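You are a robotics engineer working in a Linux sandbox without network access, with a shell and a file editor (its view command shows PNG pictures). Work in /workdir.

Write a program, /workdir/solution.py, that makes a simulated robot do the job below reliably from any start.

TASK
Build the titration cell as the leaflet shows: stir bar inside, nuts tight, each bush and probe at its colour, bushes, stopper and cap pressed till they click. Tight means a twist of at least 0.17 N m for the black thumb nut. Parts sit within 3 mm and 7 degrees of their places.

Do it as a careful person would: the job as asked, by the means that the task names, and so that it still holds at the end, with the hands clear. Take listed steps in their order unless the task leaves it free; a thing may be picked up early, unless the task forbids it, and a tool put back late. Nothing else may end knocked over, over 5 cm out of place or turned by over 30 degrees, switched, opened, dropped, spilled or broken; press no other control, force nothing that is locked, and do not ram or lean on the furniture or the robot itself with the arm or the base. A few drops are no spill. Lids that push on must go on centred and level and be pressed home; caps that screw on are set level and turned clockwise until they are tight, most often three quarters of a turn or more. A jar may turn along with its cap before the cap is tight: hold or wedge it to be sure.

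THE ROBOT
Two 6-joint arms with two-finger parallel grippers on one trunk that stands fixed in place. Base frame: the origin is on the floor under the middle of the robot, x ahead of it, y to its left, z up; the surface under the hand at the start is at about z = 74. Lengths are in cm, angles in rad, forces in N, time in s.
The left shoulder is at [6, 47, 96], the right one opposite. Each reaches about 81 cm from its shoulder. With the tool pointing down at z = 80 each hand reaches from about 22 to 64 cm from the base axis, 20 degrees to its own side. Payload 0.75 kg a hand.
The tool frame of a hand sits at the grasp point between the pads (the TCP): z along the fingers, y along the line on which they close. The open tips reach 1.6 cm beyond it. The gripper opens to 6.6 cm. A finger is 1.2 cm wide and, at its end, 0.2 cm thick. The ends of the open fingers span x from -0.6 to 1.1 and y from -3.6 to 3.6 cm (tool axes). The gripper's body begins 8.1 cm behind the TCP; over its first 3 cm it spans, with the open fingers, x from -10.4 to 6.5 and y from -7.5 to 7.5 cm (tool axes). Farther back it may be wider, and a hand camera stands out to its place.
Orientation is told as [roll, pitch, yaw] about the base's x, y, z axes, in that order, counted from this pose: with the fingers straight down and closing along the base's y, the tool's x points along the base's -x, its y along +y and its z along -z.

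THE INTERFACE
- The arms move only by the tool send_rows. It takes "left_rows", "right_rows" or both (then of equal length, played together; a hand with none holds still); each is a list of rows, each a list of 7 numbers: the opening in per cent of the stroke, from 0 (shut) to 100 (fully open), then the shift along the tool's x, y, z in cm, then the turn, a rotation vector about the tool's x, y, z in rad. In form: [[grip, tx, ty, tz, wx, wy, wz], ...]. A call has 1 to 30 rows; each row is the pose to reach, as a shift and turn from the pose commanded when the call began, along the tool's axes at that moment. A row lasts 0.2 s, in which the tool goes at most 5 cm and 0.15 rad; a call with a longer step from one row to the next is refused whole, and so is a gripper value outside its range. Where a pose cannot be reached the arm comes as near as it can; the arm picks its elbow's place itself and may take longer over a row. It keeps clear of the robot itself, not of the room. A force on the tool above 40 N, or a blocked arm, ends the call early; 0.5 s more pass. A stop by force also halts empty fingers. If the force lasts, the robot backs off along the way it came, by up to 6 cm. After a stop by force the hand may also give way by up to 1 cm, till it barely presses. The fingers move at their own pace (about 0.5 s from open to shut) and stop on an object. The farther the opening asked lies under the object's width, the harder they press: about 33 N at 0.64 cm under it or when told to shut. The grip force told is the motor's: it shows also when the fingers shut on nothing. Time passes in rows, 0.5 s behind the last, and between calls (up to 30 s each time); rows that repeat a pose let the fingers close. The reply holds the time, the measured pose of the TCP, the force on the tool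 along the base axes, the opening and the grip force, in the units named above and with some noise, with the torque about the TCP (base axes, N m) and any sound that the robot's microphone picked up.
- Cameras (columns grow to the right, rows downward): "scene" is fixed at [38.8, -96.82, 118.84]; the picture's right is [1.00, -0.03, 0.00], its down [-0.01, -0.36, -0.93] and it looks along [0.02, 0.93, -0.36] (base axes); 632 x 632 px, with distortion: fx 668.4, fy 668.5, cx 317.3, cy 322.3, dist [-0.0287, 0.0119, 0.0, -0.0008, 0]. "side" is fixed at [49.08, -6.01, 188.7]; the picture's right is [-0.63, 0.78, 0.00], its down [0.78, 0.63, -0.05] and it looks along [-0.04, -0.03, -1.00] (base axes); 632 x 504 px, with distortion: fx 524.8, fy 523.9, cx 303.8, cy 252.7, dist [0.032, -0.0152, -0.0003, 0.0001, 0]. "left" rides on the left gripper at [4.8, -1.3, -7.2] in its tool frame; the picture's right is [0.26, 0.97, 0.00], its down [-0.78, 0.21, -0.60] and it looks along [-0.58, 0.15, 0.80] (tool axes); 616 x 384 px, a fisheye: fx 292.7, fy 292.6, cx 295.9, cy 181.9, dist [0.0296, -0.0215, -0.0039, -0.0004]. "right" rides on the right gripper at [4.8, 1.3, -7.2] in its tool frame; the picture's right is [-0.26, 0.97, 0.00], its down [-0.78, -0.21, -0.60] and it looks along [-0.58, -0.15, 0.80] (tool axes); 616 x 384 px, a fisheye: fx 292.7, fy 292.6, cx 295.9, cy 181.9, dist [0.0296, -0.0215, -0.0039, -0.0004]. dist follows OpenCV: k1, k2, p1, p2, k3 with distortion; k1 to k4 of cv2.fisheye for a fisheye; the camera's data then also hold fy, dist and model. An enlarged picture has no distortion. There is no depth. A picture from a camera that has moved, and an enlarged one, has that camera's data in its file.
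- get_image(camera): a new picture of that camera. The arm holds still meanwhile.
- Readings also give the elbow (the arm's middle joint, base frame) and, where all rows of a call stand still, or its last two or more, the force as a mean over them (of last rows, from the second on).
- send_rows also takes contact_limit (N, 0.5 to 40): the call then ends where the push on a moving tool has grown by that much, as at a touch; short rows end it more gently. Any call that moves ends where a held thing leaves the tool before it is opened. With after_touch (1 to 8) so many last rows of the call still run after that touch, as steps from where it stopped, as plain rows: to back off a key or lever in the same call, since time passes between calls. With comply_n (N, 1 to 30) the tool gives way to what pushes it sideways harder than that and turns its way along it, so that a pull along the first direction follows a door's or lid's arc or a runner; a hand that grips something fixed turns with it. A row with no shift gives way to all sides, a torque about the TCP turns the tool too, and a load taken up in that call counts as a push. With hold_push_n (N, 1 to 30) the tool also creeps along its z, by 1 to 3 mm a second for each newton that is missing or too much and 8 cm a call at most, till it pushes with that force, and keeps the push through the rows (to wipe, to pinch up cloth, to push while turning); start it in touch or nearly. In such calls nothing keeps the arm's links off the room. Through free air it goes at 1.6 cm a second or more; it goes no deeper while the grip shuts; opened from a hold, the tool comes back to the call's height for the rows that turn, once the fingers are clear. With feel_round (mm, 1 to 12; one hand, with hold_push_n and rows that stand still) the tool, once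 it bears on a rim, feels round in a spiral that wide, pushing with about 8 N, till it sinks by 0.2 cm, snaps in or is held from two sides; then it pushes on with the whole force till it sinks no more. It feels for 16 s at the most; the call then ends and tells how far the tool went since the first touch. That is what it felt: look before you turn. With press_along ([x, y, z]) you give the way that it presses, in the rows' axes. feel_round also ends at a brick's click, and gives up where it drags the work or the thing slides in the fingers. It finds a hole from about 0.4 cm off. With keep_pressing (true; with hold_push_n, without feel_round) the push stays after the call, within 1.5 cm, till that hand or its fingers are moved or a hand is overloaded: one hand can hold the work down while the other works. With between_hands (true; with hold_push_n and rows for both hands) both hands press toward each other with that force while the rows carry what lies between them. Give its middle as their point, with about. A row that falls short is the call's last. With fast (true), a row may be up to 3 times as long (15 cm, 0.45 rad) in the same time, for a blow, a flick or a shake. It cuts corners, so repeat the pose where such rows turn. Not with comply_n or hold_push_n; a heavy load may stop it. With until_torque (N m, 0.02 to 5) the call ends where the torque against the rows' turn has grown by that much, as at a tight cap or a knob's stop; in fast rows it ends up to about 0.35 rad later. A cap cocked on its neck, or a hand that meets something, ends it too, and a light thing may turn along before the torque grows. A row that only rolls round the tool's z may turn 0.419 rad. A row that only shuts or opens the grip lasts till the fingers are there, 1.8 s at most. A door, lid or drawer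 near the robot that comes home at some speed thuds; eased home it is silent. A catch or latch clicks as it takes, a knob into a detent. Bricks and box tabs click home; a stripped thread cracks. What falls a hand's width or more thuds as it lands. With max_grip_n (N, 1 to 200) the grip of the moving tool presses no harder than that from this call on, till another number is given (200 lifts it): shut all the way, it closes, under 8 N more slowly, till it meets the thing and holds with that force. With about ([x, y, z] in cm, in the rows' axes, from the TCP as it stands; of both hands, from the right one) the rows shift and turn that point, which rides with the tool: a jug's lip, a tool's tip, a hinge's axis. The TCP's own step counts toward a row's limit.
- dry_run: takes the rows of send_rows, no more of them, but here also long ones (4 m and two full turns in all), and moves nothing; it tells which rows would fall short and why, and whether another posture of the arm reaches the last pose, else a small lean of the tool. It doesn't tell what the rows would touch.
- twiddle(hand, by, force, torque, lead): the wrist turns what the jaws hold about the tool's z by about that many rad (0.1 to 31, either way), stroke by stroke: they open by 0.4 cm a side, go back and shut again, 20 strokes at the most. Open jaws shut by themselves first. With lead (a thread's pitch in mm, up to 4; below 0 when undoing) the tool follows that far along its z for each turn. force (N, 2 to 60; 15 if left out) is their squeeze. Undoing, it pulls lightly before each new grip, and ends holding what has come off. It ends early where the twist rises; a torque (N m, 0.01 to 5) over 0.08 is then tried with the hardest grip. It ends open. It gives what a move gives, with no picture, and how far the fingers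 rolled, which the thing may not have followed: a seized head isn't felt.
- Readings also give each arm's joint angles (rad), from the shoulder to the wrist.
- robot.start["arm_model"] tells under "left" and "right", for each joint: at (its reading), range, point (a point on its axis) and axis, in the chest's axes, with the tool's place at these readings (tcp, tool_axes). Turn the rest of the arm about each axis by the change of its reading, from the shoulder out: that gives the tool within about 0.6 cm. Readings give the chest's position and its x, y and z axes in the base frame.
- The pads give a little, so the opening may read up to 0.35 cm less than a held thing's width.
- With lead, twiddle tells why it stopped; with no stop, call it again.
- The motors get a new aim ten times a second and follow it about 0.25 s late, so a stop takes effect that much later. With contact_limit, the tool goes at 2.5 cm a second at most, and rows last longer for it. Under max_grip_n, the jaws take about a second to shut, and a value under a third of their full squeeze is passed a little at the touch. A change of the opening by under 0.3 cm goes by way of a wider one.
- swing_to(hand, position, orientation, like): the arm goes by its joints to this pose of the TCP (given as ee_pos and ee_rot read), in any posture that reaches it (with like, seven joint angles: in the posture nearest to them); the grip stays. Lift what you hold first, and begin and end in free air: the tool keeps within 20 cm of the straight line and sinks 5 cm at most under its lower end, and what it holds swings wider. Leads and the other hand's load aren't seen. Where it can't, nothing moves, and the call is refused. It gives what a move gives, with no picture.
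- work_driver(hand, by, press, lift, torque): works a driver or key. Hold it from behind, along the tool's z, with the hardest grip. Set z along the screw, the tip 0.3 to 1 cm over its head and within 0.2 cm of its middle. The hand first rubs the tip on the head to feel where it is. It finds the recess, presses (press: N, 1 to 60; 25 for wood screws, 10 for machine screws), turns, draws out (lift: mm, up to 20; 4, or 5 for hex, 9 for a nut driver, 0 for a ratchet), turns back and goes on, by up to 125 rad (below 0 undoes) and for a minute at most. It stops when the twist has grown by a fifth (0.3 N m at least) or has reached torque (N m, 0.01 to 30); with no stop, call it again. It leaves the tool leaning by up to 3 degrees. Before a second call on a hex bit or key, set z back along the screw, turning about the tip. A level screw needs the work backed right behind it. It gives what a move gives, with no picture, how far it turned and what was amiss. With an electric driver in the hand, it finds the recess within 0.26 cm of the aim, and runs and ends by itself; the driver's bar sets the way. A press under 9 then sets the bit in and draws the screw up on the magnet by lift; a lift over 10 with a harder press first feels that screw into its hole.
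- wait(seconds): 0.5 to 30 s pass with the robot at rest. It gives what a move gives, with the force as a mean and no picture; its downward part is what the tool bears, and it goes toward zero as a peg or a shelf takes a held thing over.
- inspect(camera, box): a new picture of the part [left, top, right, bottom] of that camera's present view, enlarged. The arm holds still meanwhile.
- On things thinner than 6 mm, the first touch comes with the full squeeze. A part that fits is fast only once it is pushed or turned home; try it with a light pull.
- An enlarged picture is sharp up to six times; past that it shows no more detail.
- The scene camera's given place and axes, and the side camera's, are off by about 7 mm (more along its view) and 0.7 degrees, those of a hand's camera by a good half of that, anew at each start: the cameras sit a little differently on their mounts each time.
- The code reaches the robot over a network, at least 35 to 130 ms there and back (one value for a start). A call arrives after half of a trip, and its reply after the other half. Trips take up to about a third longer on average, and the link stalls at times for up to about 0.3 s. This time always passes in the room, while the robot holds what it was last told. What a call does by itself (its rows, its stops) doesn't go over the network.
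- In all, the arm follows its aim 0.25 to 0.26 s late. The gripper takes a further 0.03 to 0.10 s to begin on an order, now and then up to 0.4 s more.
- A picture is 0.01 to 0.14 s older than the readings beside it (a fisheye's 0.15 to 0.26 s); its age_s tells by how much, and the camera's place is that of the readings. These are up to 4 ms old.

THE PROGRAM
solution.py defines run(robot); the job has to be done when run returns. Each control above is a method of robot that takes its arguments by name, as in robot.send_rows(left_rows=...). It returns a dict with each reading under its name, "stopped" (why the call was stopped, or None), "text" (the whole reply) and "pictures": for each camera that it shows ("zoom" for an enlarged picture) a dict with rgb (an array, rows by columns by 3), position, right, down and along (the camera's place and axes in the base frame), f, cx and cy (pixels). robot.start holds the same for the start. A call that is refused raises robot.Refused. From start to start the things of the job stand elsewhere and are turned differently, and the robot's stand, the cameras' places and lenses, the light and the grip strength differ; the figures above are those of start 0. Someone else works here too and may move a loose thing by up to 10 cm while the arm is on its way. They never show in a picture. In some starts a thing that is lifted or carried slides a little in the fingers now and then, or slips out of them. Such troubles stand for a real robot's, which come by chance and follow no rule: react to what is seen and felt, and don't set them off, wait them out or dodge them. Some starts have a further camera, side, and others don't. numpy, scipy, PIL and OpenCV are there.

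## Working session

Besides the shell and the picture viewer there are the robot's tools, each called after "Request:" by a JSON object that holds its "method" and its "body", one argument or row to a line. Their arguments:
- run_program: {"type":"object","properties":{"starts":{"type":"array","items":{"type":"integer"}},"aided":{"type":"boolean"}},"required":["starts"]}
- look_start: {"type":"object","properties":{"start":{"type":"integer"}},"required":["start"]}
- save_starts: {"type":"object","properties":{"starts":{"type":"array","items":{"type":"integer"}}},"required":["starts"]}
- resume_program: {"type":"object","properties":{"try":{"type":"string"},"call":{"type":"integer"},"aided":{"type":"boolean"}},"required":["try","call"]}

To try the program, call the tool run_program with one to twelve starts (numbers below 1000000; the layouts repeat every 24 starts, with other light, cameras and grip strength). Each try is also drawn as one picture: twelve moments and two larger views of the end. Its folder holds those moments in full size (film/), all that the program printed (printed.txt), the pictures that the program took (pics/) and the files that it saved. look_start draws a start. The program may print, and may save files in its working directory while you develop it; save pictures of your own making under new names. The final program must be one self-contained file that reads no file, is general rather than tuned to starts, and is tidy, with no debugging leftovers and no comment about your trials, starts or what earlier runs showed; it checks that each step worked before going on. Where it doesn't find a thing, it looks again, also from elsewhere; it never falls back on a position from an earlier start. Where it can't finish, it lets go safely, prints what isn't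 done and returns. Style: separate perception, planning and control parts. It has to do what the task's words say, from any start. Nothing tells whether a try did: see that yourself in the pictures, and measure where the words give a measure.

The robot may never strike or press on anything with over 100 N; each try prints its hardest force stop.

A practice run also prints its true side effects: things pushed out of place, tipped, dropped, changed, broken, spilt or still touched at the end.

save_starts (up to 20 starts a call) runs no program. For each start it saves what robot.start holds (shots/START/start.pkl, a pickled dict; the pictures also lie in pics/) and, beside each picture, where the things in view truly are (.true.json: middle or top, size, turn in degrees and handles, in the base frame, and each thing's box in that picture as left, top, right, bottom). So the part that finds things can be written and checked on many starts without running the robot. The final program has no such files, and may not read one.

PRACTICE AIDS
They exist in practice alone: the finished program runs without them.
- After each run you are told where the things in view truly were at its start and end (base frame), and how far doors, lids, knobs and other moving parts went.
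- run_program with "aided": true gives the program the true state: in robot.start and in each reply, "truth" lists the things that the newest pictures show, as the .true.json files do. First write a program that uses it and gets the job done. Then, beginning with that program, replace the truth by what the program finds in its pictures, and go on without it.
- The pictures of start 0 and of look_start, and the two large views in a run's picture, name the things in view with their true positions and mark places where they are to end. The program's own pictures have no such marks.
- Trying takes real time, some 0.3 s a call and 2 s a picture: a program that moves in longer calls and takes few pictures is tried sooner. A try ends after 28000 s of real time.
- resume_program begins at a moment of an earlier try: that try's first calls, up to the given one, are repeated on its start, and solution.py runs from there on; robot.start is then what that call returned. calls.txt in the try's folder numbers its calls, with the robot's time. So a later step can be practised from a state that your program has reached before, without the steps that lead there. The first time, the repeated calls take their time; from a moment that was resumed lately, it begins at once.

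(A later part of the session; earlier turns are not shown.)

```bash
cd /workdir && cat src/g_control.py; cat mk.py; cat hook.py; cat x/full.py x/drop.py
```

```text
# ======================================================================================
# Control: moving an arm with soft, sticking joints
# ======================================================================================

# How far a joint's aim leads its angle while that falls and while it rises: a fixed part
# in rad, and a part for each N m of the arm's weight on the joint.
LEAD_FALLING = np.array([[-0.7, -2.8, -8.2, -4.8, -6.4, -5.0], [0, -4.6, -2.5, -19, 0, 0]]) * 1e-3
LEAD_RISING = np.array([[0.7, -2.0, 12.6, 4.8, 6.7, 5.0], [0, -0.5, -3.4, -19, -14, 0]]) * 1e-3
STIFFNESS = np.array([43.0, 250.0, 230.0, 20.0, 50.0, 10.0])     # N m per rad
LANDING_NOISE = np.array([1.5, 2.5, 3.0, 2.5, 2.5, 2.5]) * 1e-3
LEAST_STEP = 4e-4


class Trouble(Exception):
    """Something went wrong that the step at hand cannot mend by itself."""


class Refusal(Trouble):
    """The robot would not do what it was asked."""


class Loss(Trouble):
    """A thing is nowhere to be seen."""


class Link:
    """Passes calls to the robot, hands the readings to the arms and counts the clicks heard."""

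    def __init__(self, robot):
        self.robot, self.start, self.latches = robot, robot.start, 0
        self.arms = [Arm(self, "left"), Arm(self, "right")]
        self.arms[0].other, self.arms[1].other = self.arms[::-1]

    def __call__(self, control, **arguments):
        try:
            reply = getattr(self.robot, control)(**arguments)
        except self.robot.Refused as refusal:
            raise Refusal(str(refusal)) from refusal
        for arm in self.arms:
            if f"{arm.side}_ee_pos" in reply:
                arm.note(reply)
        heard = str(reply.get("heard"))
        self.latches += heard.count("snap") + heard.count("click") - heard.count("pop")
        return reply


class Arm:
    """One arm. reading and aim are the robot's joint angles, q the true ones."""

    def __init__(self, link, side):
        start = link.start
        self.link, self.side = link, side
        self.signs = np.array([-1, 1, 1, -1, 1, -1]) if side == "left" else np.ones(6)
        self.linkage = Linkage(np.add(start["chest position"], start["arm_model"][side]["point"][1]))
        self.offsets, self.bias = np.zeros(6), Pose()
        self.trim = np.zeros((2, 6))
        self.other, self.load, self.hold = None, None, None
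        self.note(start)
        self.aim, self.opening = self.reading, STROKE
        self.is_adrift = False      # after a stop, the aim is known only roughly till the next swing
        self.told_mount = self.linkage.tool(self.reading).inverse() @ View(start["pictures"][side]).told
        self.mount = self.told_mount

    def note(self, reply):
        def told(name):
            return np.array(reply[f"{self.side}_{name}"], float)

        tool = Pose(told("ee_pos"), Rotation.from_euler("xyz", told("ee_rot")).as_matrix() @ HAND_DOWN)
        angles = np.delete(told("joint angles"), 2) * self.signs
        self.reading = self.linkage.approach(angles, tool, ORIGIN, spread(0.01, 1e-3), 1e-3)
        self.width, self.torque = float(told("gripper_width")), told("wrist_torque")

    def holds(self, part):
        return abs(self.width + 0.1 - part.kind.width) < 0.4

    def take_up(self, reply, aim):
        """Checks the reply to a move toward an aim."""
        self.aim = aim
        if reply["stopped"]:
            self.aim, self.is_adrift = self.aim_for(self.q, np.zeros(6)), True
            raise Trouble(reply["stopped"])
        if self.load and not self.holds(self.load):
            raise Trouble(f"the {self.load.name} has slipped")
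        if self.is_stretched and aim[2] > ELBOW_STRAIGHT + 0.25:
            self.is_adrift = True
            raise Trouble(f"the {self.side} elbow does not bend")

    @property
    def is_stretched(self):
        return self.reading[2] < ELBOW_STRAIGHT + 0.06

    @property
    def q(self):
        return self.reading + self.offsets

    @property
    def tool(self):
        return self.bias @ self.linkage.tool(self.q)

    @property
    def camera(self):
        return self.tool @ self.mount

    @property
    def height(self):
        """How far the load is over its seat."""
        return self.load.height_of(self.tool @ self.hold)

    def over_seat(self, height):
        """The tool pose that holds the load a height over its seat."""
        home = self.load.home_for(self.tool @ self.hold)
        return home.shifted(home.axis * height) @ self.hold.inverse()

    def camera_at(self, reading):
        return self.linkage.tool(reading + self.offsets) @ self.mount

    def bodies(self):
        return [body.at(self.bias @ body.pose)
                for body in self.linkage.bodies(self.q, self.width, self.side)]

    def leads(self, q):
        """How far the aims lead the joints while these fall and while they rise."""
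        load = np.array([np.ones(6), self.linkage.weight_torques(q)])
        return (np.array([LEAD_FALLING, LEAD_RISING]) * load).sum(1) + self.trim

    def aim_for(self, q, step):
        """The aim that brings each joint to q by a step, or leaves it at rest."""
        falling, rising = self.leads(q)
        share = (1 + np.sign(step) * (np.abs(step) > LEAST_STEP)) / 2
        return q - self.offsets + falling + share * (rising - falling)

    def send(self, aims, **options):
        """Plays joint aims as rows."""
        rows, last = [], self.aim
        for aim in aims:
            twist = self.linkage.tool(last).twist_to(self.linkage.tool(aim))
            count = int(max(np.linalg.norm(twist[:3]) / 4.0, np.linalg.norm(twist[3:]) / 0.145)) + 1
            rows += list(np.linspace(last, aim, count + 1)[1:])
            last = aim
        for first in range(0, len(rows), 30):
            origin = self.linkage.tool(self.aim).inverse()
            steps = [origin @ self.linkage.tool(aim) for aim in rows[first:first + 30]]
            grip = 100 * self.opening / STROKE
            table = [[float(value) for value in (grip, *step.p, *rot_log(step.R))] for step in steps]
            reply = self.link("send_rows", **{f"{self.side}_rows": table}, **options)
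            self.take_up(reply, rows[first:first + 30][-1])

    def track(self, path):
        """Follows true joint angles and comes to rest at the last."""
        aims = [self.aim_for(q, q - before) for before, q in zip([self.q, *path], path)]
        self.send(aims + aims[-1:])

    def swing(self, q, splits=2):
        """Goes to true joint angles through free air, in parts if need be; False if refused."""
        aim = self.aim_for(q, q - self.q)
        tool = self.linkage.tool(aim)
        try:
            reply = self.link(
                "swing_to", hand=self.side, position=tool.p.tolist(),
                orientation=Rotation.from_matrix(tool.R @ HAND_DOWN).as_euler("xyz").tolist(),
                like=np.insert(aim * self.signs, 2, 0.0).tolist())
        except Refusal:
            return splits > 0 and all(self.swing(stop, splits - 1) for stop in ((self.q + q) / 2, q))
        self.bias, self.trim, self.is_adrift = Pose(), self.trim / 2, False
        self.take_up(reply, aim)
        return True

    def flex(self):
        """Bends a straight elbow the right way: it follows the hand, which nods as it is drawn in."""
        self.swing(self.q)
        straight = self.aim + (ELBOW_STRAIGHT - self.aim[2]) * np.array([0, -0.5, 1, 0, -0.5, 0])
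        self.send([straight + [0, -0.1 - bend / 2, bend, 0, nod * np.cos(straight[3]) - bend / 2, 0]
                   for nod, bend in ((-0.6, 0.0), (0.0, 0.0), (0.15, 0.3), (0.15, 0.8), (0.15, 0.8))])

    def line_to(self, goal, pace, q=None):
        """Joint angles along a straight line to a tool pose, pace cm apart."""
        goal, path = self.bias.inverse() @ goal, [self.q if q is None else q]
        start = self.linkage.tool(path[0])
        twist = start.twist_to(goal)
        count = int(max(np.linalg.norm(twist[:3]) / pace, np.linalg.norm(twist[3:]) / 0.135)) + 1
        for share in np.arange(1, count + 1) / count:
            tool = self.linkage.within_reach(start.toward(goal, share))
            path.append(self.linkage.approach(path[-1], tool, ORIGIN, spread(0.005, 0.002), 0.1))
        return path[1:]

    def glide(self, *goals, pace=2.0):
        path = []
        for goal in goals:
            path += self.line_to(goal, pace, path[-1] if path else None)
        self.track(path)

    def step_to(self, goal, point, tolerance):
        """The step of those joints that bring a point of the tool surest to its goal.

        Each joint that moves lands a little off, so the others are better left at rest.
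        """
        at = self.tool @ Pose(point)
        miss = at.twist_to(goal @ Pose(point)) / tolerance
        jacobian = self.linkage.jacobian(self.q, self.bias.inverse()(at.p)) / tolerance[:, None]
        best = (np.inf, None)
        for moving in grid(*[(0, 1)] * 6)[1:]:
            columns = jacobian * moving
            step = np.linalg.solve(columns.T @ columns + np.eye(6) / 0.1 ** 2, columns.T @ miss)
            risk = ((columns @ step - miss) ** 2).sum() + ((columns * LANDING_NOISE) ** 2).sum()
            best = min(best, (risk, step), key=lambda option: option[0])
        return best[1], np.linalg.norm(miss)

    def settle(self, goal, point, tolerance, tries=5):
        """Trims the tool, in free air, till a point of it is within a tolerance of its goal."""
        for _ in range(tries):
            step, miss = self.step_to(goal, point, np.array(tolerance))
            debug("settle", miss, (self.tool @ Pose(point)).twist_to(goal @ Pose(point)), step)
            if miss < 1.0:
                return
            target = self.q + step
            self.track([target])
            for sense, trim in zip((-1, 1), self.trim):
                trim += 0.5 * np.clip(target - self.q, -0.008, 0.008) * (sense * step > -LEAST_STEP)

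    def press(self, q, force, outward=0.0):
        """Bears down and outward through the load with forces, in N, without leaving a posture."""
        jacobian = self.linkage.jacobian(q, self.linkage.tool(q)(self.hold.p))
        torques = rot_z(q[0]) @ [outward, 0.0, -force] @ jacobian[:3] / 100
        aim = self.aim_for(q, np.sign(torques)) + torques / STIFFNESS
        self.send([(self.aim + aim) / 2, aim, aim])

    def open_to(self, width):
        self.opening = min(width, STROKE)
        self.send([self.aim])

    def shut(self, force=200.0):
        self.opening = 0.0
        self.send([self.aim], max_grip_n=force)
import sys,glob
src='\n\n'.join(open(f).read() for f in sorted(glob.glob('/workdir/src/*.py')))
if len(sys.argv)>1:
    src+='\n\n'+open('/workdir/hook.py').read()+'\n'+open(sys.argv[1]).read()+'\nRESUME=%r\n'%((sys.argv[2],int(sys.argv[3])) if len(sys.argv)>2 else None,)
compile(src,'solution.py','exec');open('/workdir/solution.py','w').write(src)
# ---- development hook ----
import pickle as _pk, io as _io, time as _time, traceback as _tb, base64 as _b64, zlib as _zl, os as _os
np.set_printoptions(precision=2,suppress=True,linewidth=200)
import builtins as _bi
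_LOGF=[None]
def print(*a,loud=False,**k):
    if _LOGF[0] is None: _LOGF[0]=open('dev.txt','a') if _os.environ.get('NOLOG') is None and 'RESUME' in globals() else False
    if _LOGF[0]: _bi.print(*a,file=_LOGF[0],flush=True)
    if loud or not _LOGF[0] or str(a[0]).startswith(('Giving','Not done','Traceback','The ')+(('TROUBLE',) if 'DROP_SEED' not in globals() else ())): _bi.print(*a,**k)
class Proxy:
    def __init__(s,robot,n=0):
        s.robot,s.n,s.start,s.Refused,s.log,s.truth,s.job=robot,n,robot.start,robot.Refused,[],{},None
        s.keep(robot.start)
    def keep(s,r):
        t=r.get('truth') or []
        if isinstance(t,dict): t=t.get('things',t)
        if t: s.last_truth=t
    def __getattr__(s,name):
        f=getattr(s.robot,name)
        def call(**kw):
            t0=_time.time()
            try: r=f(**kw)
            except s.Refused as e:
                print('REFUSED',name,str(e)[:200]);s.log.append(dict(n=s.n,name=name,refused=str(e)));raise
            s.n+=1;s.keep(r)
            fr=_tb.extract_stack()[-6:-1]
            s.log.append(dict(n=s.n,name=name,kw=kw,r={k:v for k,v in r.items() if k!='pictures'},dt=_time.time()-t0,where=[x.name for x in fr],
                 before={a.side:(a.aim,a.reading,a.offsets,a.bias.p,a.bias.R) for a in s.job.arms} if s.job else None))
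            if r.get('stopped'): print('  STOP',s.n,name,str(r['stopped'])[:90])
            if r.get('heard'): print('  HEARD',s.n,r['heard'],name,[x.name for x in fr][-4:])
            if 'short' in r['text']: print('  TEXT',s.n,[l[:200] for l in r['text'].split('\n') if 'short' in l])
            return r
        return call
def _named():
    d={}
    for k,v in globals().items():
        if isinstance(v,(type,Kind,Shape)) and getattr(v,'__module__',None) in (Pose.__module__,): d[k]=v
        if k in('BUSHES','PROBES'): d.update({f'{k}.{c}':x for c,x in v.items()})
    d.update({k+'.shape':v.shape for k,v in list(d.items()) if isinstance(v,Kind)})
    d['BENCH']=BENCH
    d.update({f'F.{w/10}':finger_shape(round(w/10,1)) for w in range(0,68)})
    return d
def dumps(obj):
    ids={id(v):k for k,v in _named().items()}
    class P(_pk.Pickler):
        def persistent_id(s,o):
            if isinstance(o,Proxy): return 'ROBOT'
            if isinstance(o,dict) and 'pictures' in o and not KEEP_RGB[0]: return 'NONE'
            return ids.get(id(o))
    b=_io.BytesIO();P(b,4).dump(obj);return b.getvalue()
def loads(b,robot=None):
    d=_named();d['ROBOT']=robot;d['NONE']=None
    class U(_pk.Unpickler):
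        def persistent_load(s,k): return d[k]
    return U(_io.BytesIO(b)).load()
def _view_state(v):
    d={k:x for k,x in v.__dict__.items() if k not in('masks','blurs')};d['blurs']={}
    if not KEEP_RGB[0]: d['rgb']=None
    return d
def _view_copy(v):
    c=View.__new__(View);c.__dict__.update(v.__dict__);return c
View.__copy__=_view_copy
KEEP_RGB=[True];View.__getstate__=_view_state
def save(name,obj,rgb=True):
    KEEP_RGB[0]=rgb;open(name,'wb').write(_zl.compress(dumps(obj),1));KEEP_RGB[0]=True
def load(name,robot=None): return loads(_zl.decompress(open(name,'rb').read()),robot)
def snap(job,tag=''):
    save(f'state_{job.robot.n:04d}.bin',job,rgb=False);print(f'[{job.robot.n}] t={_time.time()-T0:.0f} cpu={_time.process_time():.0f}',tag)
T0=_time.time()
def run(robot):
    if RESUME:
        px=Proxy(robot,RESUME[1]);job=load(globals().get('STATE') or f'/workdir/runs/{RESUME[0]}/state_{RESUME[1]:04d}.bin',px)
    else:
        px=Proxy(robot);job=Job(px)
    px.job=job
    job.robot=px
    if not hasattr(job,'link'): job.link=Link(px)
    job.link.robot=px;job.link.arms=job.arms
    for o in (job.sight,*job.arms): o.link=job.link
    try: main(job)
    except Exception: print(_tb.format_exc()[-1500:],loud=True)
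    finally: _pk.dump(px.log,open('log.pkl','wb'));print('end',px.n,'t=%.0f'%(_time.time()-T0),_time.strftime('%H:%M:%S',_time.gmtime(T0)),loud=True)
VERBOSE=set(); SHOTS=[0]
def debug(tag,*a):
    if tag in('spot','gauge','check'):
        name,share,views,bodies,covers=a;SHOTS[0]+=1;ims=[]
        print(f'  {tag}#{SHOTS[0]}',name,np.round(share,2))
        if PICS:
            for v in views:
                im=np.ascontiguousarray(v.rgb).copy()
                for b in bodies:
                    e=Edges(v,b,covers)
                    for p,w in zip(e.pixels,e.hits() if len(e) else []): cv2.circle(im,(int(round(p[0]*16)),int(round(p[1]*16))),12,(0,255,0) if w else (255,0,255),-1,cv2.LINE_AA,4)
                ims.append(np.pad(im[::-1,::-1],((0,616-im.shape[0]),(0,0),(0,0))))
            cv2.imwrite(f'dbg_{SHOTS[0]:03d}.jpg',np.hstack(ims)[:,:,::-1],[1,92])
    elif tag=='say': print(*a)
    elif tag=='gauging':
        if SAVE_GAUGE: save(f'gauge_{SHOTS[0]+1:03d}.bin',(a[0].link.robot.n,*a),rgb=False)
    elif tag=='snap': snap(*a)
    elif tag=='st': st(*a)
    elif tag=='twist':
        job,arm,nut,idle,first=a;t=[x for x in getattr(job.robot,'last_truth',[]) if 'nut' in x['name'] and abs(x['centre'][1]-nut.home.p[1])<2 and x['centre'][2]>80]
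        if first: GLOBAL['tw']=[]
        else:
            GLOBAL['tw'].append('%d@%s'%(100*(arm.torque[2]-GLOBAL['idle']),int(t[0]['yaw']) if t else ''))
            if _tb.extract_stack()[-2].line.endswith('False)'): print('  tw',' '.join(GLOBAL['tw']),t[0]['centre'][2] if t else '')
        GLOBAL['idle']=idle
    elif tag=='explored': a[0].views=a[1];save('explore.bin',a[0]);a[0].views=None
    elif tag=='finding':
        print('  finding',a[1].name,a[3][:2]);a[0].views=a[2];a[0].sought=a[1],a[3];save(f'find_{a[0].robot.n:04d}.bin',a[0]);a[0].views=None
    elif tag=='matches':
        GLOBAL.setdefault('matches',[]).append(a);del GLOBAL['matches'][:-40]
        m=[(round(m.likelihood,2),*m.body.middle.round(1).tolist()) for m in sorted(a[1],key=lambda m:-m.likelihood) if m.likelihood>0.35]
        if m and not GLOBAL.get('quiet'): print('    match',a[0].name,*['%.2f@%.1f,%.1f,%.1f'%x for x in m[:3]])
    elif tag=='enter' and tag in VERBOSE: st(*a,'  enter')
    elif tag in VERBOSE: print('  ',tag,*[np.array2string(np.array(x)*(1e3 if tag=='settle' and k==2 else 1),precision=3 if k<2 else 0,suppress_small=True) for k,x in enumerate(a)])
PICS=True;SAVE_GAUGE=True
GLOBAL={}
def st(job,arm,tag=''): print(tag,'h %.2f'%arm.height,(arm.tool@arm.hold).twist_to(arm.load.home_for(arm.tool@arm.hold))[[0,1,3,4,5]]*[1,1,57,57,57],'F',np.array(job.robot.log[-1]['r'][arm.side+'_ft_force']),'T',arm.torque,'w',arm.width)
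def upgrade(job):
    job.views=None;job.sight.calibration=None
    for a,b in zip(job.arms,job.arms[::-1]):
        a.other=b
        for k,v in dict(trim=np.zeros((2,6)),load=None,hold=None).items(): a.__dict__.setdefault(k,v)
    for p in job.world.parts: p.__dict__.setdefault('last_seen',None)
    return {p.name:p for p in job.world.parts}
VERBOSE={'grip','enter'}
def main(job):
    job.run()
VERBOSE={'grip','enter'}
def main(job):
    rng=np.random.default_rng(int(abs(sum(job.link.start['left_joint angles'])*1e4))+DROP_SEED)
    plan={p.name:int(rng.choice([0,1,2,3,4],p=[.5,.24,.14,.08,.04])) for p in job.world.parts}
    count={}
    take_up=Arm.take_up
    def truth(part):
        T=job.robot.get_image(camera='scene').get('truth') or []
        key={'stir bar':'stir','blue probe':'electrode','yellow probe':'temperature','red probe':'dosing','green probe':'frit','orange probe':'drying tube'}.get(part.name,part.name.replace(' bush',' port').replace('left ','').replace('right ',''))
        return [(t['centre'],t['tilt']) for t in T if key in t['name'] and (part.name=='cap' or 'cap' not in t['name'])]
    def dropping(arm,reply,aim):
        take_up(arm,reply,aim)
        part=arm.load
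        names=[f.name for f in _tb.extract_stack()]
        if part and not {'enter','push_home','release'}&set(names):
            count[part.name]=count.get(part.name,0)+1
            if count[part.name]==plan[part.name]:
                side=arm.side+'_rows';g=min(100,100*(part.kind.width+0.6)/STROKE)
                job.link('send_rows',**{side:[[g,0,0,0,0,0,0]]*4})
                job.link('send_rows',**{side:[[0,0,0,0,0,0,0]]*2})
                print('DROP',part.name,'k',plan[part.name],'@',job.robot.n,'from',arm.tool.p.round(0),'w',arm.width,'to',truth(part),loud=True)
                if not arm.holds(part):
                    arm.aim,arm.is_adrift=arm.aim,True
                    raise Trouble('dropped')
    Arm.take_up=dropping
    job.persist(job.explore)
    for step in job.world.steps:
        for part in job.planner.in_order(step):
            if part.host is not job.world.cell and not part.host.fitted: continue
            try: job.install(part)
            except Trouble as t:
                print('FAILED',part.name,t,truth(part),loud=True);job.withdraw()
    job.withdraw()
DROP_SEED=0
```

```bash
cd /workdir && cat src/a_geometry.py src/c_linkage.py
```

```text
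import copy
import heapq
import itertools
from dataclasses import dataclass, field
from functools import cached_property, lru_cache

import cv2
import numpy as np
from scipy.spatial import ConvexHull
from scipy.spatial.transform import Rotation

# ======================================================================================
# Geometry (cm, rad)
# ======================================================================================

UP = np.array([0.0, 0.0, 1.0])
ORIGIN = np.zeros(3)


def unit(v):
    v = np.asarray(v, float)
    return v / (np.linalg.norm(v, axis=-1, keepdims=True) + 1e-12)


def wrap(angle):
    return (angle + np.pi) % (2 * np.pi) - np.pi


def plane_turn(angle, i, j):
    """The rotation, or a stack of them, that takes axis i toward axis j."""
    R = np.zeros((*np.shape(angle), 3, 3))
    R[..., 3 - i - j, 3 - i - j] = 1.0
    R[..., i, i] = R[..., j, j] = np.cos(angle)
    R[..., j, i] = np.sin(angle)
    R[..., i, j] = -R[..., j, i]
    return R


def rot_z(angle):
    return plane_turn(angle, 0, 1)


def rot_y(angle):
    return plane_turn(angle, 2, 0)


def rot_exp(w):
    return Rotation.from_rotvec(np.array(w, float)).as_matrix()


def rot_log(R):
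    return Rotation.from_matrix(R).as_rotvec()


def rot_between(a, b):
    """The least rotation that takes direction a to direction b."""
    axis = np.cross(a, b)
    return rot_exp(unit(axis) * np.arctan2(np.linalg.norm(axis), np.dot(a, b)))


def bearing(v):
    return np.arctan2(v[1], v[0])


def flat_distance(a, b):
    return float(np.hypot(a[0] - b[0], a[1] - b[1]))


def grid(*axes):
    return np.array(list(itertools.product(*axes)), float)


def span(half, step):
    """Evenly spaced values from -half to half, with 0 among them."""
    count = int(np.ceil(half / step - 1e-9))
    return np.linspace(-half, half, 2 * count + 1)


def lever(arm):
    """Takes a twist about one point to the same twist about a point that lies arm from it."""
    matrix = np.eye(6)
    matrix[:3, 3:] = np.cross(np.eye(3), arm).T
    return matrix


class Pose:
    """A rigid transform: rotation R, then shift p."""

    def __init__(self, p=ORIGIN, R=np.eye(3)):
        self.p, self.R = np.array(p, float), np.array(R, float)

    def __matmul__(self, other):
        R = self.R @ other.R
        return Pose(self.R @ other.p + self.p, 1.5 * R - 0.5 * R @ R.T @ R)  # kept orthonormal

    def __call__(self, points):
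        return np.asarray(points, float) @ self.R.T + self.p

    def inverse(self):
        return Pose(-self.R.T @ self.p, self.R.T)

    def shifted(self, shift):
        return Pose(self.p + shift, self.R)

    def raised(self, height):
        return self.shifted(UP * height)

    def turned(self, R, about):
        return Pose(about + R @ (self.p - about), R @ self.R)

    def nudged(self, twist):
        """Shifted and turned about its own origin, both along the outer axes."""
        return Pose(self.p + twist[:3], rot_exp(twist[3:]) @ self.R)

    def spun(self, angle):
        """Turned about its own z axis."""
        return Pose(self.p, self.R @ rot_z(angle))

    def toward(self, other, share):
        return self.nudged(share * self.twist_to(other))

    def twist_to(self, other):
        return np.r_[other.p - self.p, rot_log(other.R @ self.R.T)]

    @property
    def axis(self):
        return self.R[:, 2]

    @property
    def tilt(self):
        return float(np.arccos(np.clip(self.R[2, 2], -1, 1)))

    @property
    def yaw(self):
        return bearing(self.R[:, 0])


class Solid:
    """A convex body, kept as its corners and its bounding planes."""

    def __init__(self, corners):
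        hull = ConvexHull(np.asarray(corners, float))
        self.corners, self.faces = hull.points[hull.vertices], hull.points[hull.simplices]
        self.planes = np.unique(hull.equations.round(6), axis=0)
        self.middle = (self.corners.min(0) + self.corners.max(0)) / 2
        self.radius = np.linalg.norm(self.corners - self.middle, axis=1).max()

    def distance(self, points):
        """Signed distance; it errs on the short side near corners."""
        return (points @ self.planes[:, :3].T + self.planes[:, 3]).max(-1)

    def surface(self, spacing):
        """Its corners, and points all over its faces about spacing apart."""
        points = [self.corners]
        for face in self.faces:
            count = int(2 * np.ptp(face, axis=0).max() / spacing) + 1
            shares = grid(range(count + 1), range(count + 1))
            shares = shares[shares.sum(1) <= count] / count
            points.append(face[0] + shares @ (face[1:] - face[0]))
        points = np.vstack(points)
        _, first = np.unique((points / spacing).round(), axis=0, return_index=True)
        return points[np.union1d(first, np.arange(len(self.corners)))]

    def hides(self, eye, points, grow):
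        """Which of the points lie behind the solid, grown by a margin, as seen from eye."""
        rays = points - eye
        slope = rays @ self.planes[:, :3].T
        slope[np.abs(slope) < 1e-9] = 1e-9
        t = -(self.planes[:, :3] @ eye + self.planes[:, 3] - grow) / slope
        enter = np.where(slope < 0, t, 0.0).max(1)
        leave = np.where(slope > 0, t, 1.0).min(1)
        return enter < np.minimum(leave, 1 - 0.03 / np.linalg.norm(rays, axis=1))


def circle(radius, count, at=(0.0, 0.0), phase=0.0):
    a = phase + np.arange(count) * 2 * np.pi / count
    return np.c_[np.cos(a), np.sin(a)] * radius + at


def rectangle(half_x, half_y, at=(0.0, 0.0), rounding=0.0):
    signs = np.array([[1, 1], [-1, 1], [-1, -1], [1, -1]])
    centres = signs * [half_x - rounding, half_y - rounding] + at
    if not rounding:
        return centres
    return outline(np.vstack([circle(rounding, 12, c) for c in centres]))


def outline(points):
    return points[ConvexHull(points).vertices]


def at_height(points, z):
    return np.c_[points, np.full(len(points), z)]


def slab(polygon, z0, z1):
    return Solid(np.vstack([at_height(polygon, z0), at_height(polygon, z1)]))


class Shape:
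    """What a thing looks like (edge samples) and the room it takes (convex solids).

    An edge sample holds its point, its tangent, the normals of the two faces that meet in
    it, and two contrasts as RGB weights: the thing against its background, for when the
    edge is an outline, and the first face against the second, for when both are seen.
    Solids hide what lies behind them or within their halo; glass only takes room.
    """

    def __init__(self, spacing=0.1, solids=(), halo=0.05):
        self.spacing, self.halo = spacing, halo
        self.edges = np.zeros((0, 6, 3))
        self.solids, self.glass = list(solids), []

    @cached_property
    def hull(self):
        return Solid(np.vstack([solid.corners for solid in self.solids + self.glass]))

    @cached_property
    def skin(self):
        return np.vstack([solid.surface(0.6) for solid in self.solids + self.glass])

    def add_edges(self, points, tangent, first, second, look, crease=ORIGIN):
        columns = np.broadcast_arrays(points, tangent, unit(first), unit(second), look, crease)
        self.edges = np.concatenate([self.edges, np.stack(columns, 1)])
        return self

    def line(self, a, b, first, second, look, crease=ORIGIN):
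        a, b = np.array(a, float), np.array(b, float)
        count = max(1, round(np.linalg.norm(b - a) / self.spacing))
        points = a + (b - a) * ((np.arange(count) + 0.5) / count)[:, None]
        return self.add_edges(points, unit(b - a), first, second, look, crease)

    def rim(self, radius, z, first, second, look, crease=ORIGIN, at=(0.0, 0.0)):
        """A level circle between two faces whose normals are given as (radial, upward)."""
        count = int(np.clip(2 * np.pi * radius / self.spacing, 20, 120))
        radial = at_height(circle(1.0, count), 0.0)
        return self.add_edges(radial * radius + [*at, z], np.cross(UP, radial),
                              radial * first[0] + UP * first[1],
                              radial * second[0] + UP * second[1], look, crease)

    def paint(self, radius, z, contrast, at=(0.0, 0.0)):
        """A circle on a level face, with the contrast of its inside against its outside."""
        return self.rim(radius, z, (-0.01, 1), (0.01, 1), ORIGIN, contrast, at)

    def lathe(self, profile, look, at=(0.0, 0.0), top=ORIGIN, ends=(True, True), solid=True):
        """A convex body of revolution; profile lists (radius, z) from the bottom up."""
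        profile = np.array(profile, float)
        steps = np.diff(profile, axis=0)
        normals = [(0, -1), *unit(steps[:, ::-1] * [1, -1]), (0, 1)]
        last = len(profile) - 1
        for k, (radius, z) in enumerate(profile):
            if (k > 0 or ends[0]) and (k < last or ends[1]):
                self.rim(radius, z, normals[k + 1], normals[k], look,
                         top if k == last else ORIGIN, at)
        sides = 40
        spokes = at_height(circle(1.0, sides), 0.0)
        before, after = (at_height(circle(1.0, sides, phase=s * np.pi / sides), 0.0)
                         for s in (-1, 1))
        for (r0, z0), (r1, z1), (out, up) in zip(profile, profile[1:], normals[1:]):
            if z1 - z0 > 0.25:
                for spoke, a, b in zip(spokes, before, after):
                    self.line(spoke * r0 + [*at, z0], spoke * r1 + [*at, z1],
                              a * out + UP * up, b * out + UP * up, look)
        if solid:
            self.solids.append(Solid(np.vstack([at_height(circle(r, 16, at), z)
                                                for r, z in profile])))
        return self

    def loft(self, lower, upper, look, top=ORIGIN, rims=(None, None)):
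        """A convex body between two level polygons (n x 3) that run anticlockwise."""
        normals = unit(np.cross(np.roll(lower, -1, 0) - lower, upper - lower))
        below, above = (look if rim is None else rim for rim in rims)
        for k, normal in enumerate(normals):
            following = (k + 1) % len(lower)
            self.line(upper[k], upper[following], UP, normal, above, top)
            self.line(lower[k], lower[following], normal, -UP, below)
            self.line(lower[k], upper[k], normals[k - 1], normal, look)
        self.solids.append(Solid(np.vstack([lower, upper])))
        return self

    def prism(self, polygon, z0, z1, look, top=ORIGIN, rims=(None, None)):
        return self.loft(at_height(polygon, z0), at_height(polygon, z1), look, top, rims)

    def finished(self):
        """Drops the samples that have no contrast to look for."""
        self.edges = self.edges[np.abs(self.edges[:, 4:]).sum((1, 2)) > 0]
        return self


class Body:
    """A shape at a place."""

    def __init__(self, name, shape, pose=None):
        self.name, self.shape, self.pose = name, shape, pose

    def at(self, pose):
        return Body(self.name, self.shape, pose)

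    @property
    def middle(self):
        return self.pose(self.shape.hull.middle)

    @property
    def top(self):
        return self.pose(self.shape.hull.corners)[:, 2].max()

    @property
    def bottom(self):
        return self.pose(self.shape.hull.corners)[:, 2].min()

    def gaps(self, points, most):
        """How far each point lies from the body, counted up to most."""
        gaps = np.full(len(points), float(most))
        hull = self.shape.hull
        near = np.flatnonzero(((points - self.middle) ** 2).sum(1) < (hull.radius + most) ** 2)
        if len(near):
            local = (points[near] - self.pose.p) @ self.pose.R
            for solid in self.shape.solids + self.shape.glass:
                gaps[near] = np.minimum(gaps[near], solid.distance(local))
        return gaps

    def gap_to(self, other, most):
        """How far two bodies lie apart, counted up to most."""
        pairs = (self, other), (other, self)
        for a, b in pairs:
            if a.shape.hull.distance((b.middle - a.pose.p) @ a.pose.R) > b.shape.hull.radius + most:
                return most
        return min(a.gaps(b.pose(b.shape.skin), most).min() for a, b in pairs)

    def hides(self, eye, points, grow):
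        hidden = np.zeros(len(points), bool)
        eye, points = (eye - self.pose.p) @ self.pose.R, (points - self.pose.p) @ self.pose.R
        rays = unit(points - eye)

        def in_line(solid):
            offset = solid.middle - eye
            return offset @ offset - (rays @ offset) ** 2 < (solid.radius + 2 * abs(grow)) ** 2

        if in_line(self.shape.hull).any():
            for solid in self.shape.solids:
                near = in_line(solid) & ~hidden
                if near.any():
                    hidden[near] = solid.hides(eye, points[near], grow)
        return hidden
# ======================================================================================
# Kinematics of an arm
# ======================================================================================

UPPER_ARM = np.array([5.955, 0.0, 30.0])
LOWER_ARM, HAND_LENGTH, LONGEST_REACH = 30.0, 19.975, 59.9
JOINT_LOW = np.array([-3.05, -1.815, 0.035, -3.05, -1.83, -3.05])
JOINT_HIGH = np.array([3.05, 1.222, 3.107, 3.05, 2.2, 3.05])
ELBOW_STRAIGHT = np.arctan2(UPPER_ARM[0], UPPER_ARM[2])
HAND_DOWN = np.diag([-1.0, 1.0, -1.0])


def leaning(lean, heading=0.0):
    """Tool axes with the fingers leaning toward a heading and the camera behind them."""
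    return rot_z(heading) @ rot_y(-lean) @ HAND_DOWN


class Linkage:
    """Waist, shoulder, elbow, forearm roll, wrist pitch and wrist roll."""

    TURNS = (rot_z, rot_y, rot_y, rot_z, rot_y, rot_z)
    AXES = (2, 1, 1, 2, 1, 2)
    LINKS = (ORIGIN, ORIGIN, UPPER_ARM, UP * LOWER_ARM, ORIGIN, ORIGIN)
    MASSES = ((1, UPPER_ARM / 2, 0.8), (2, UP * LOWER_ARM / 2, 0.6), (5, (-0.5, 0.0, 6.5), 0.9))

    def __init__(self, shoulder):
        self.shoulder = shoulder

    def frames(self, q):
        frames = [Pose(self.shoulder)]
        for angle, link, turn in zip(q, self.LINKS, self.TURNS):
            frames.append(Pose(frames[-1](link), frames[-1].R @ turn(angle)))
        return frames[1:]

    def tool(self, q):
        return self.frames(q)[-1] @ Pose(UP * HAND_LENGTH)

    def jacobian(self, q, point):
        """How a point on the tool shifts and how the tool turns, for each joint."""
        frames = self.frames(q)
        axes = np.array([frame.R[:, k] for frame, k in zip(frames, self.AXES)])
        return np.vstack([np.cross(axes, point - [frame.p for frame in frames]).T, axes.T])

    def weight_torques(self, q):
        """The torque of the arm's own weight about each joint, in N m."""
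        frames = self.frames(q)
        return sum(-0.0981 * mass * self.jacobian(q, frames[link](at))[2] * (np.arange(6) <= link)
                   for link, at, mass in self.MASSES)

    def solve(self, p, R, near=np.zeros(6)):
        """Joint angles for a tool pose or a stack of them; out of reach, the arm is straight."""
        wrist = p - R[..., 2] * HAND_LENGTH - self.shoulder
        upper = np.linalg.norm(UPPER_ARM)
        bend = np.arccos(np.clip(((wrist ** 2).sum(-1) - upper ** 2 - LOWER_ARM ** 2)
                                 / (2 * upper * LOWER_ARM), -1, 1))
        waist = np.arctan2(wrist[..., 1], wrist[..., 0])
        dip = (np.arctan2(np.hypot(wrist[..., 0], wrist[..., 1]), wrist[..., 2])
               - np.arctan2(LOWER_ARM * np.sin(bend), upper + LOWER_ARM * np.cos(bend)))
        M = (rot_z(waist) @ rot_y(dip + bend)).swapaxes(-1, -2) @ R
        roll, spin = np.arctan2(M[..., 1, 2], M[..., 0, 2]), np.arctan2(M[..., 2, 1], -M[..., 2, 0])
        pitch = np.arccos(np.clip(M[..., 2, 2], -1, 1))
        arm = [waist, dip - ELBOW_STRAIGHT, bend + ELBOW_STRAIGHT]
        plain = np.stack([*arm, roll, pitch, spin], -1)
        flipped = np.stack([*arm, wrap(roll + np.pi), -pitch, wrap(spin + np.pi)], -1)
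        nearer = np.abs(plain - near).sum(-1) <= np.abs(flipped - near).sum(-1)
        return np.where(nearer[..., None], plain, flipped)

    def within_reach(self, tool):
        """The tool pose, drawn toward the shoulder as far as it takes to reach it."""
        wrist = tool.p - tool.axis * HAND_LENGTH - self.shoulder
        return tool.shifted(-unit(wrist) * max(0.0, np.linalg.norm(wrist) - LONGEST_REACH))

    def approach(self, start, goal, point, tolerance, ease):
        """Joint angles near start that bring the tool near goal, by weighted least squares.

        tolerance is the error allowed in the place of a point (tool axes) and in the tool's
        turn, along the base axes; ease is how far each joint may move for as much.
        """
        q, tolerance, ease = start, np.asarray(tolerance), np.broadcast_to(ease, 6)
        for _ in range(4):
            at = self.tool(q) @ Pose(point)
            rows = np.vstack([self.jacobian(q, at.p) / tolerance[:, None], np.diag(1 / ease)])
            misses = np.r_[at.twist_to(goal @ Pose(point)) / tolerance, (start - q) / ease]
            q = q + np.linalg.lstsq(rows, misses, rcond=None)[0]
            q = np.clip(q, JOINT_LOW, JOINT_HIGH)
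        return q

    def straight_way(self, a, b):
        """Postures between two, with the tool on a straight line and the wrist never flipping."""
        start, end = self.tool(a), self.tool(b)
        shares = np.linspace(0, 1, int(np.linalg.norm(end.p - start.p) / 2.0 + np.abs(b - a).max() / 0.2) + 2)
        return [self.approach(a + share * (b - a), start.toward(end, share), ORIGIN, spread(0.02, 0.05), 0.1)
                for share in shares[1:]]

    def bodies(self, q, width, side):
        """The fingers, the palm and the forearm."""
        tool = self.tool(q)
        return [Body(f"{side} fingers", finger_shape(round(width, 1)), tool),
                Body(f"{side} palm", PALM, tool), Body(f"{side} forearm", FOREARM, self.frames(q)[2])]
```

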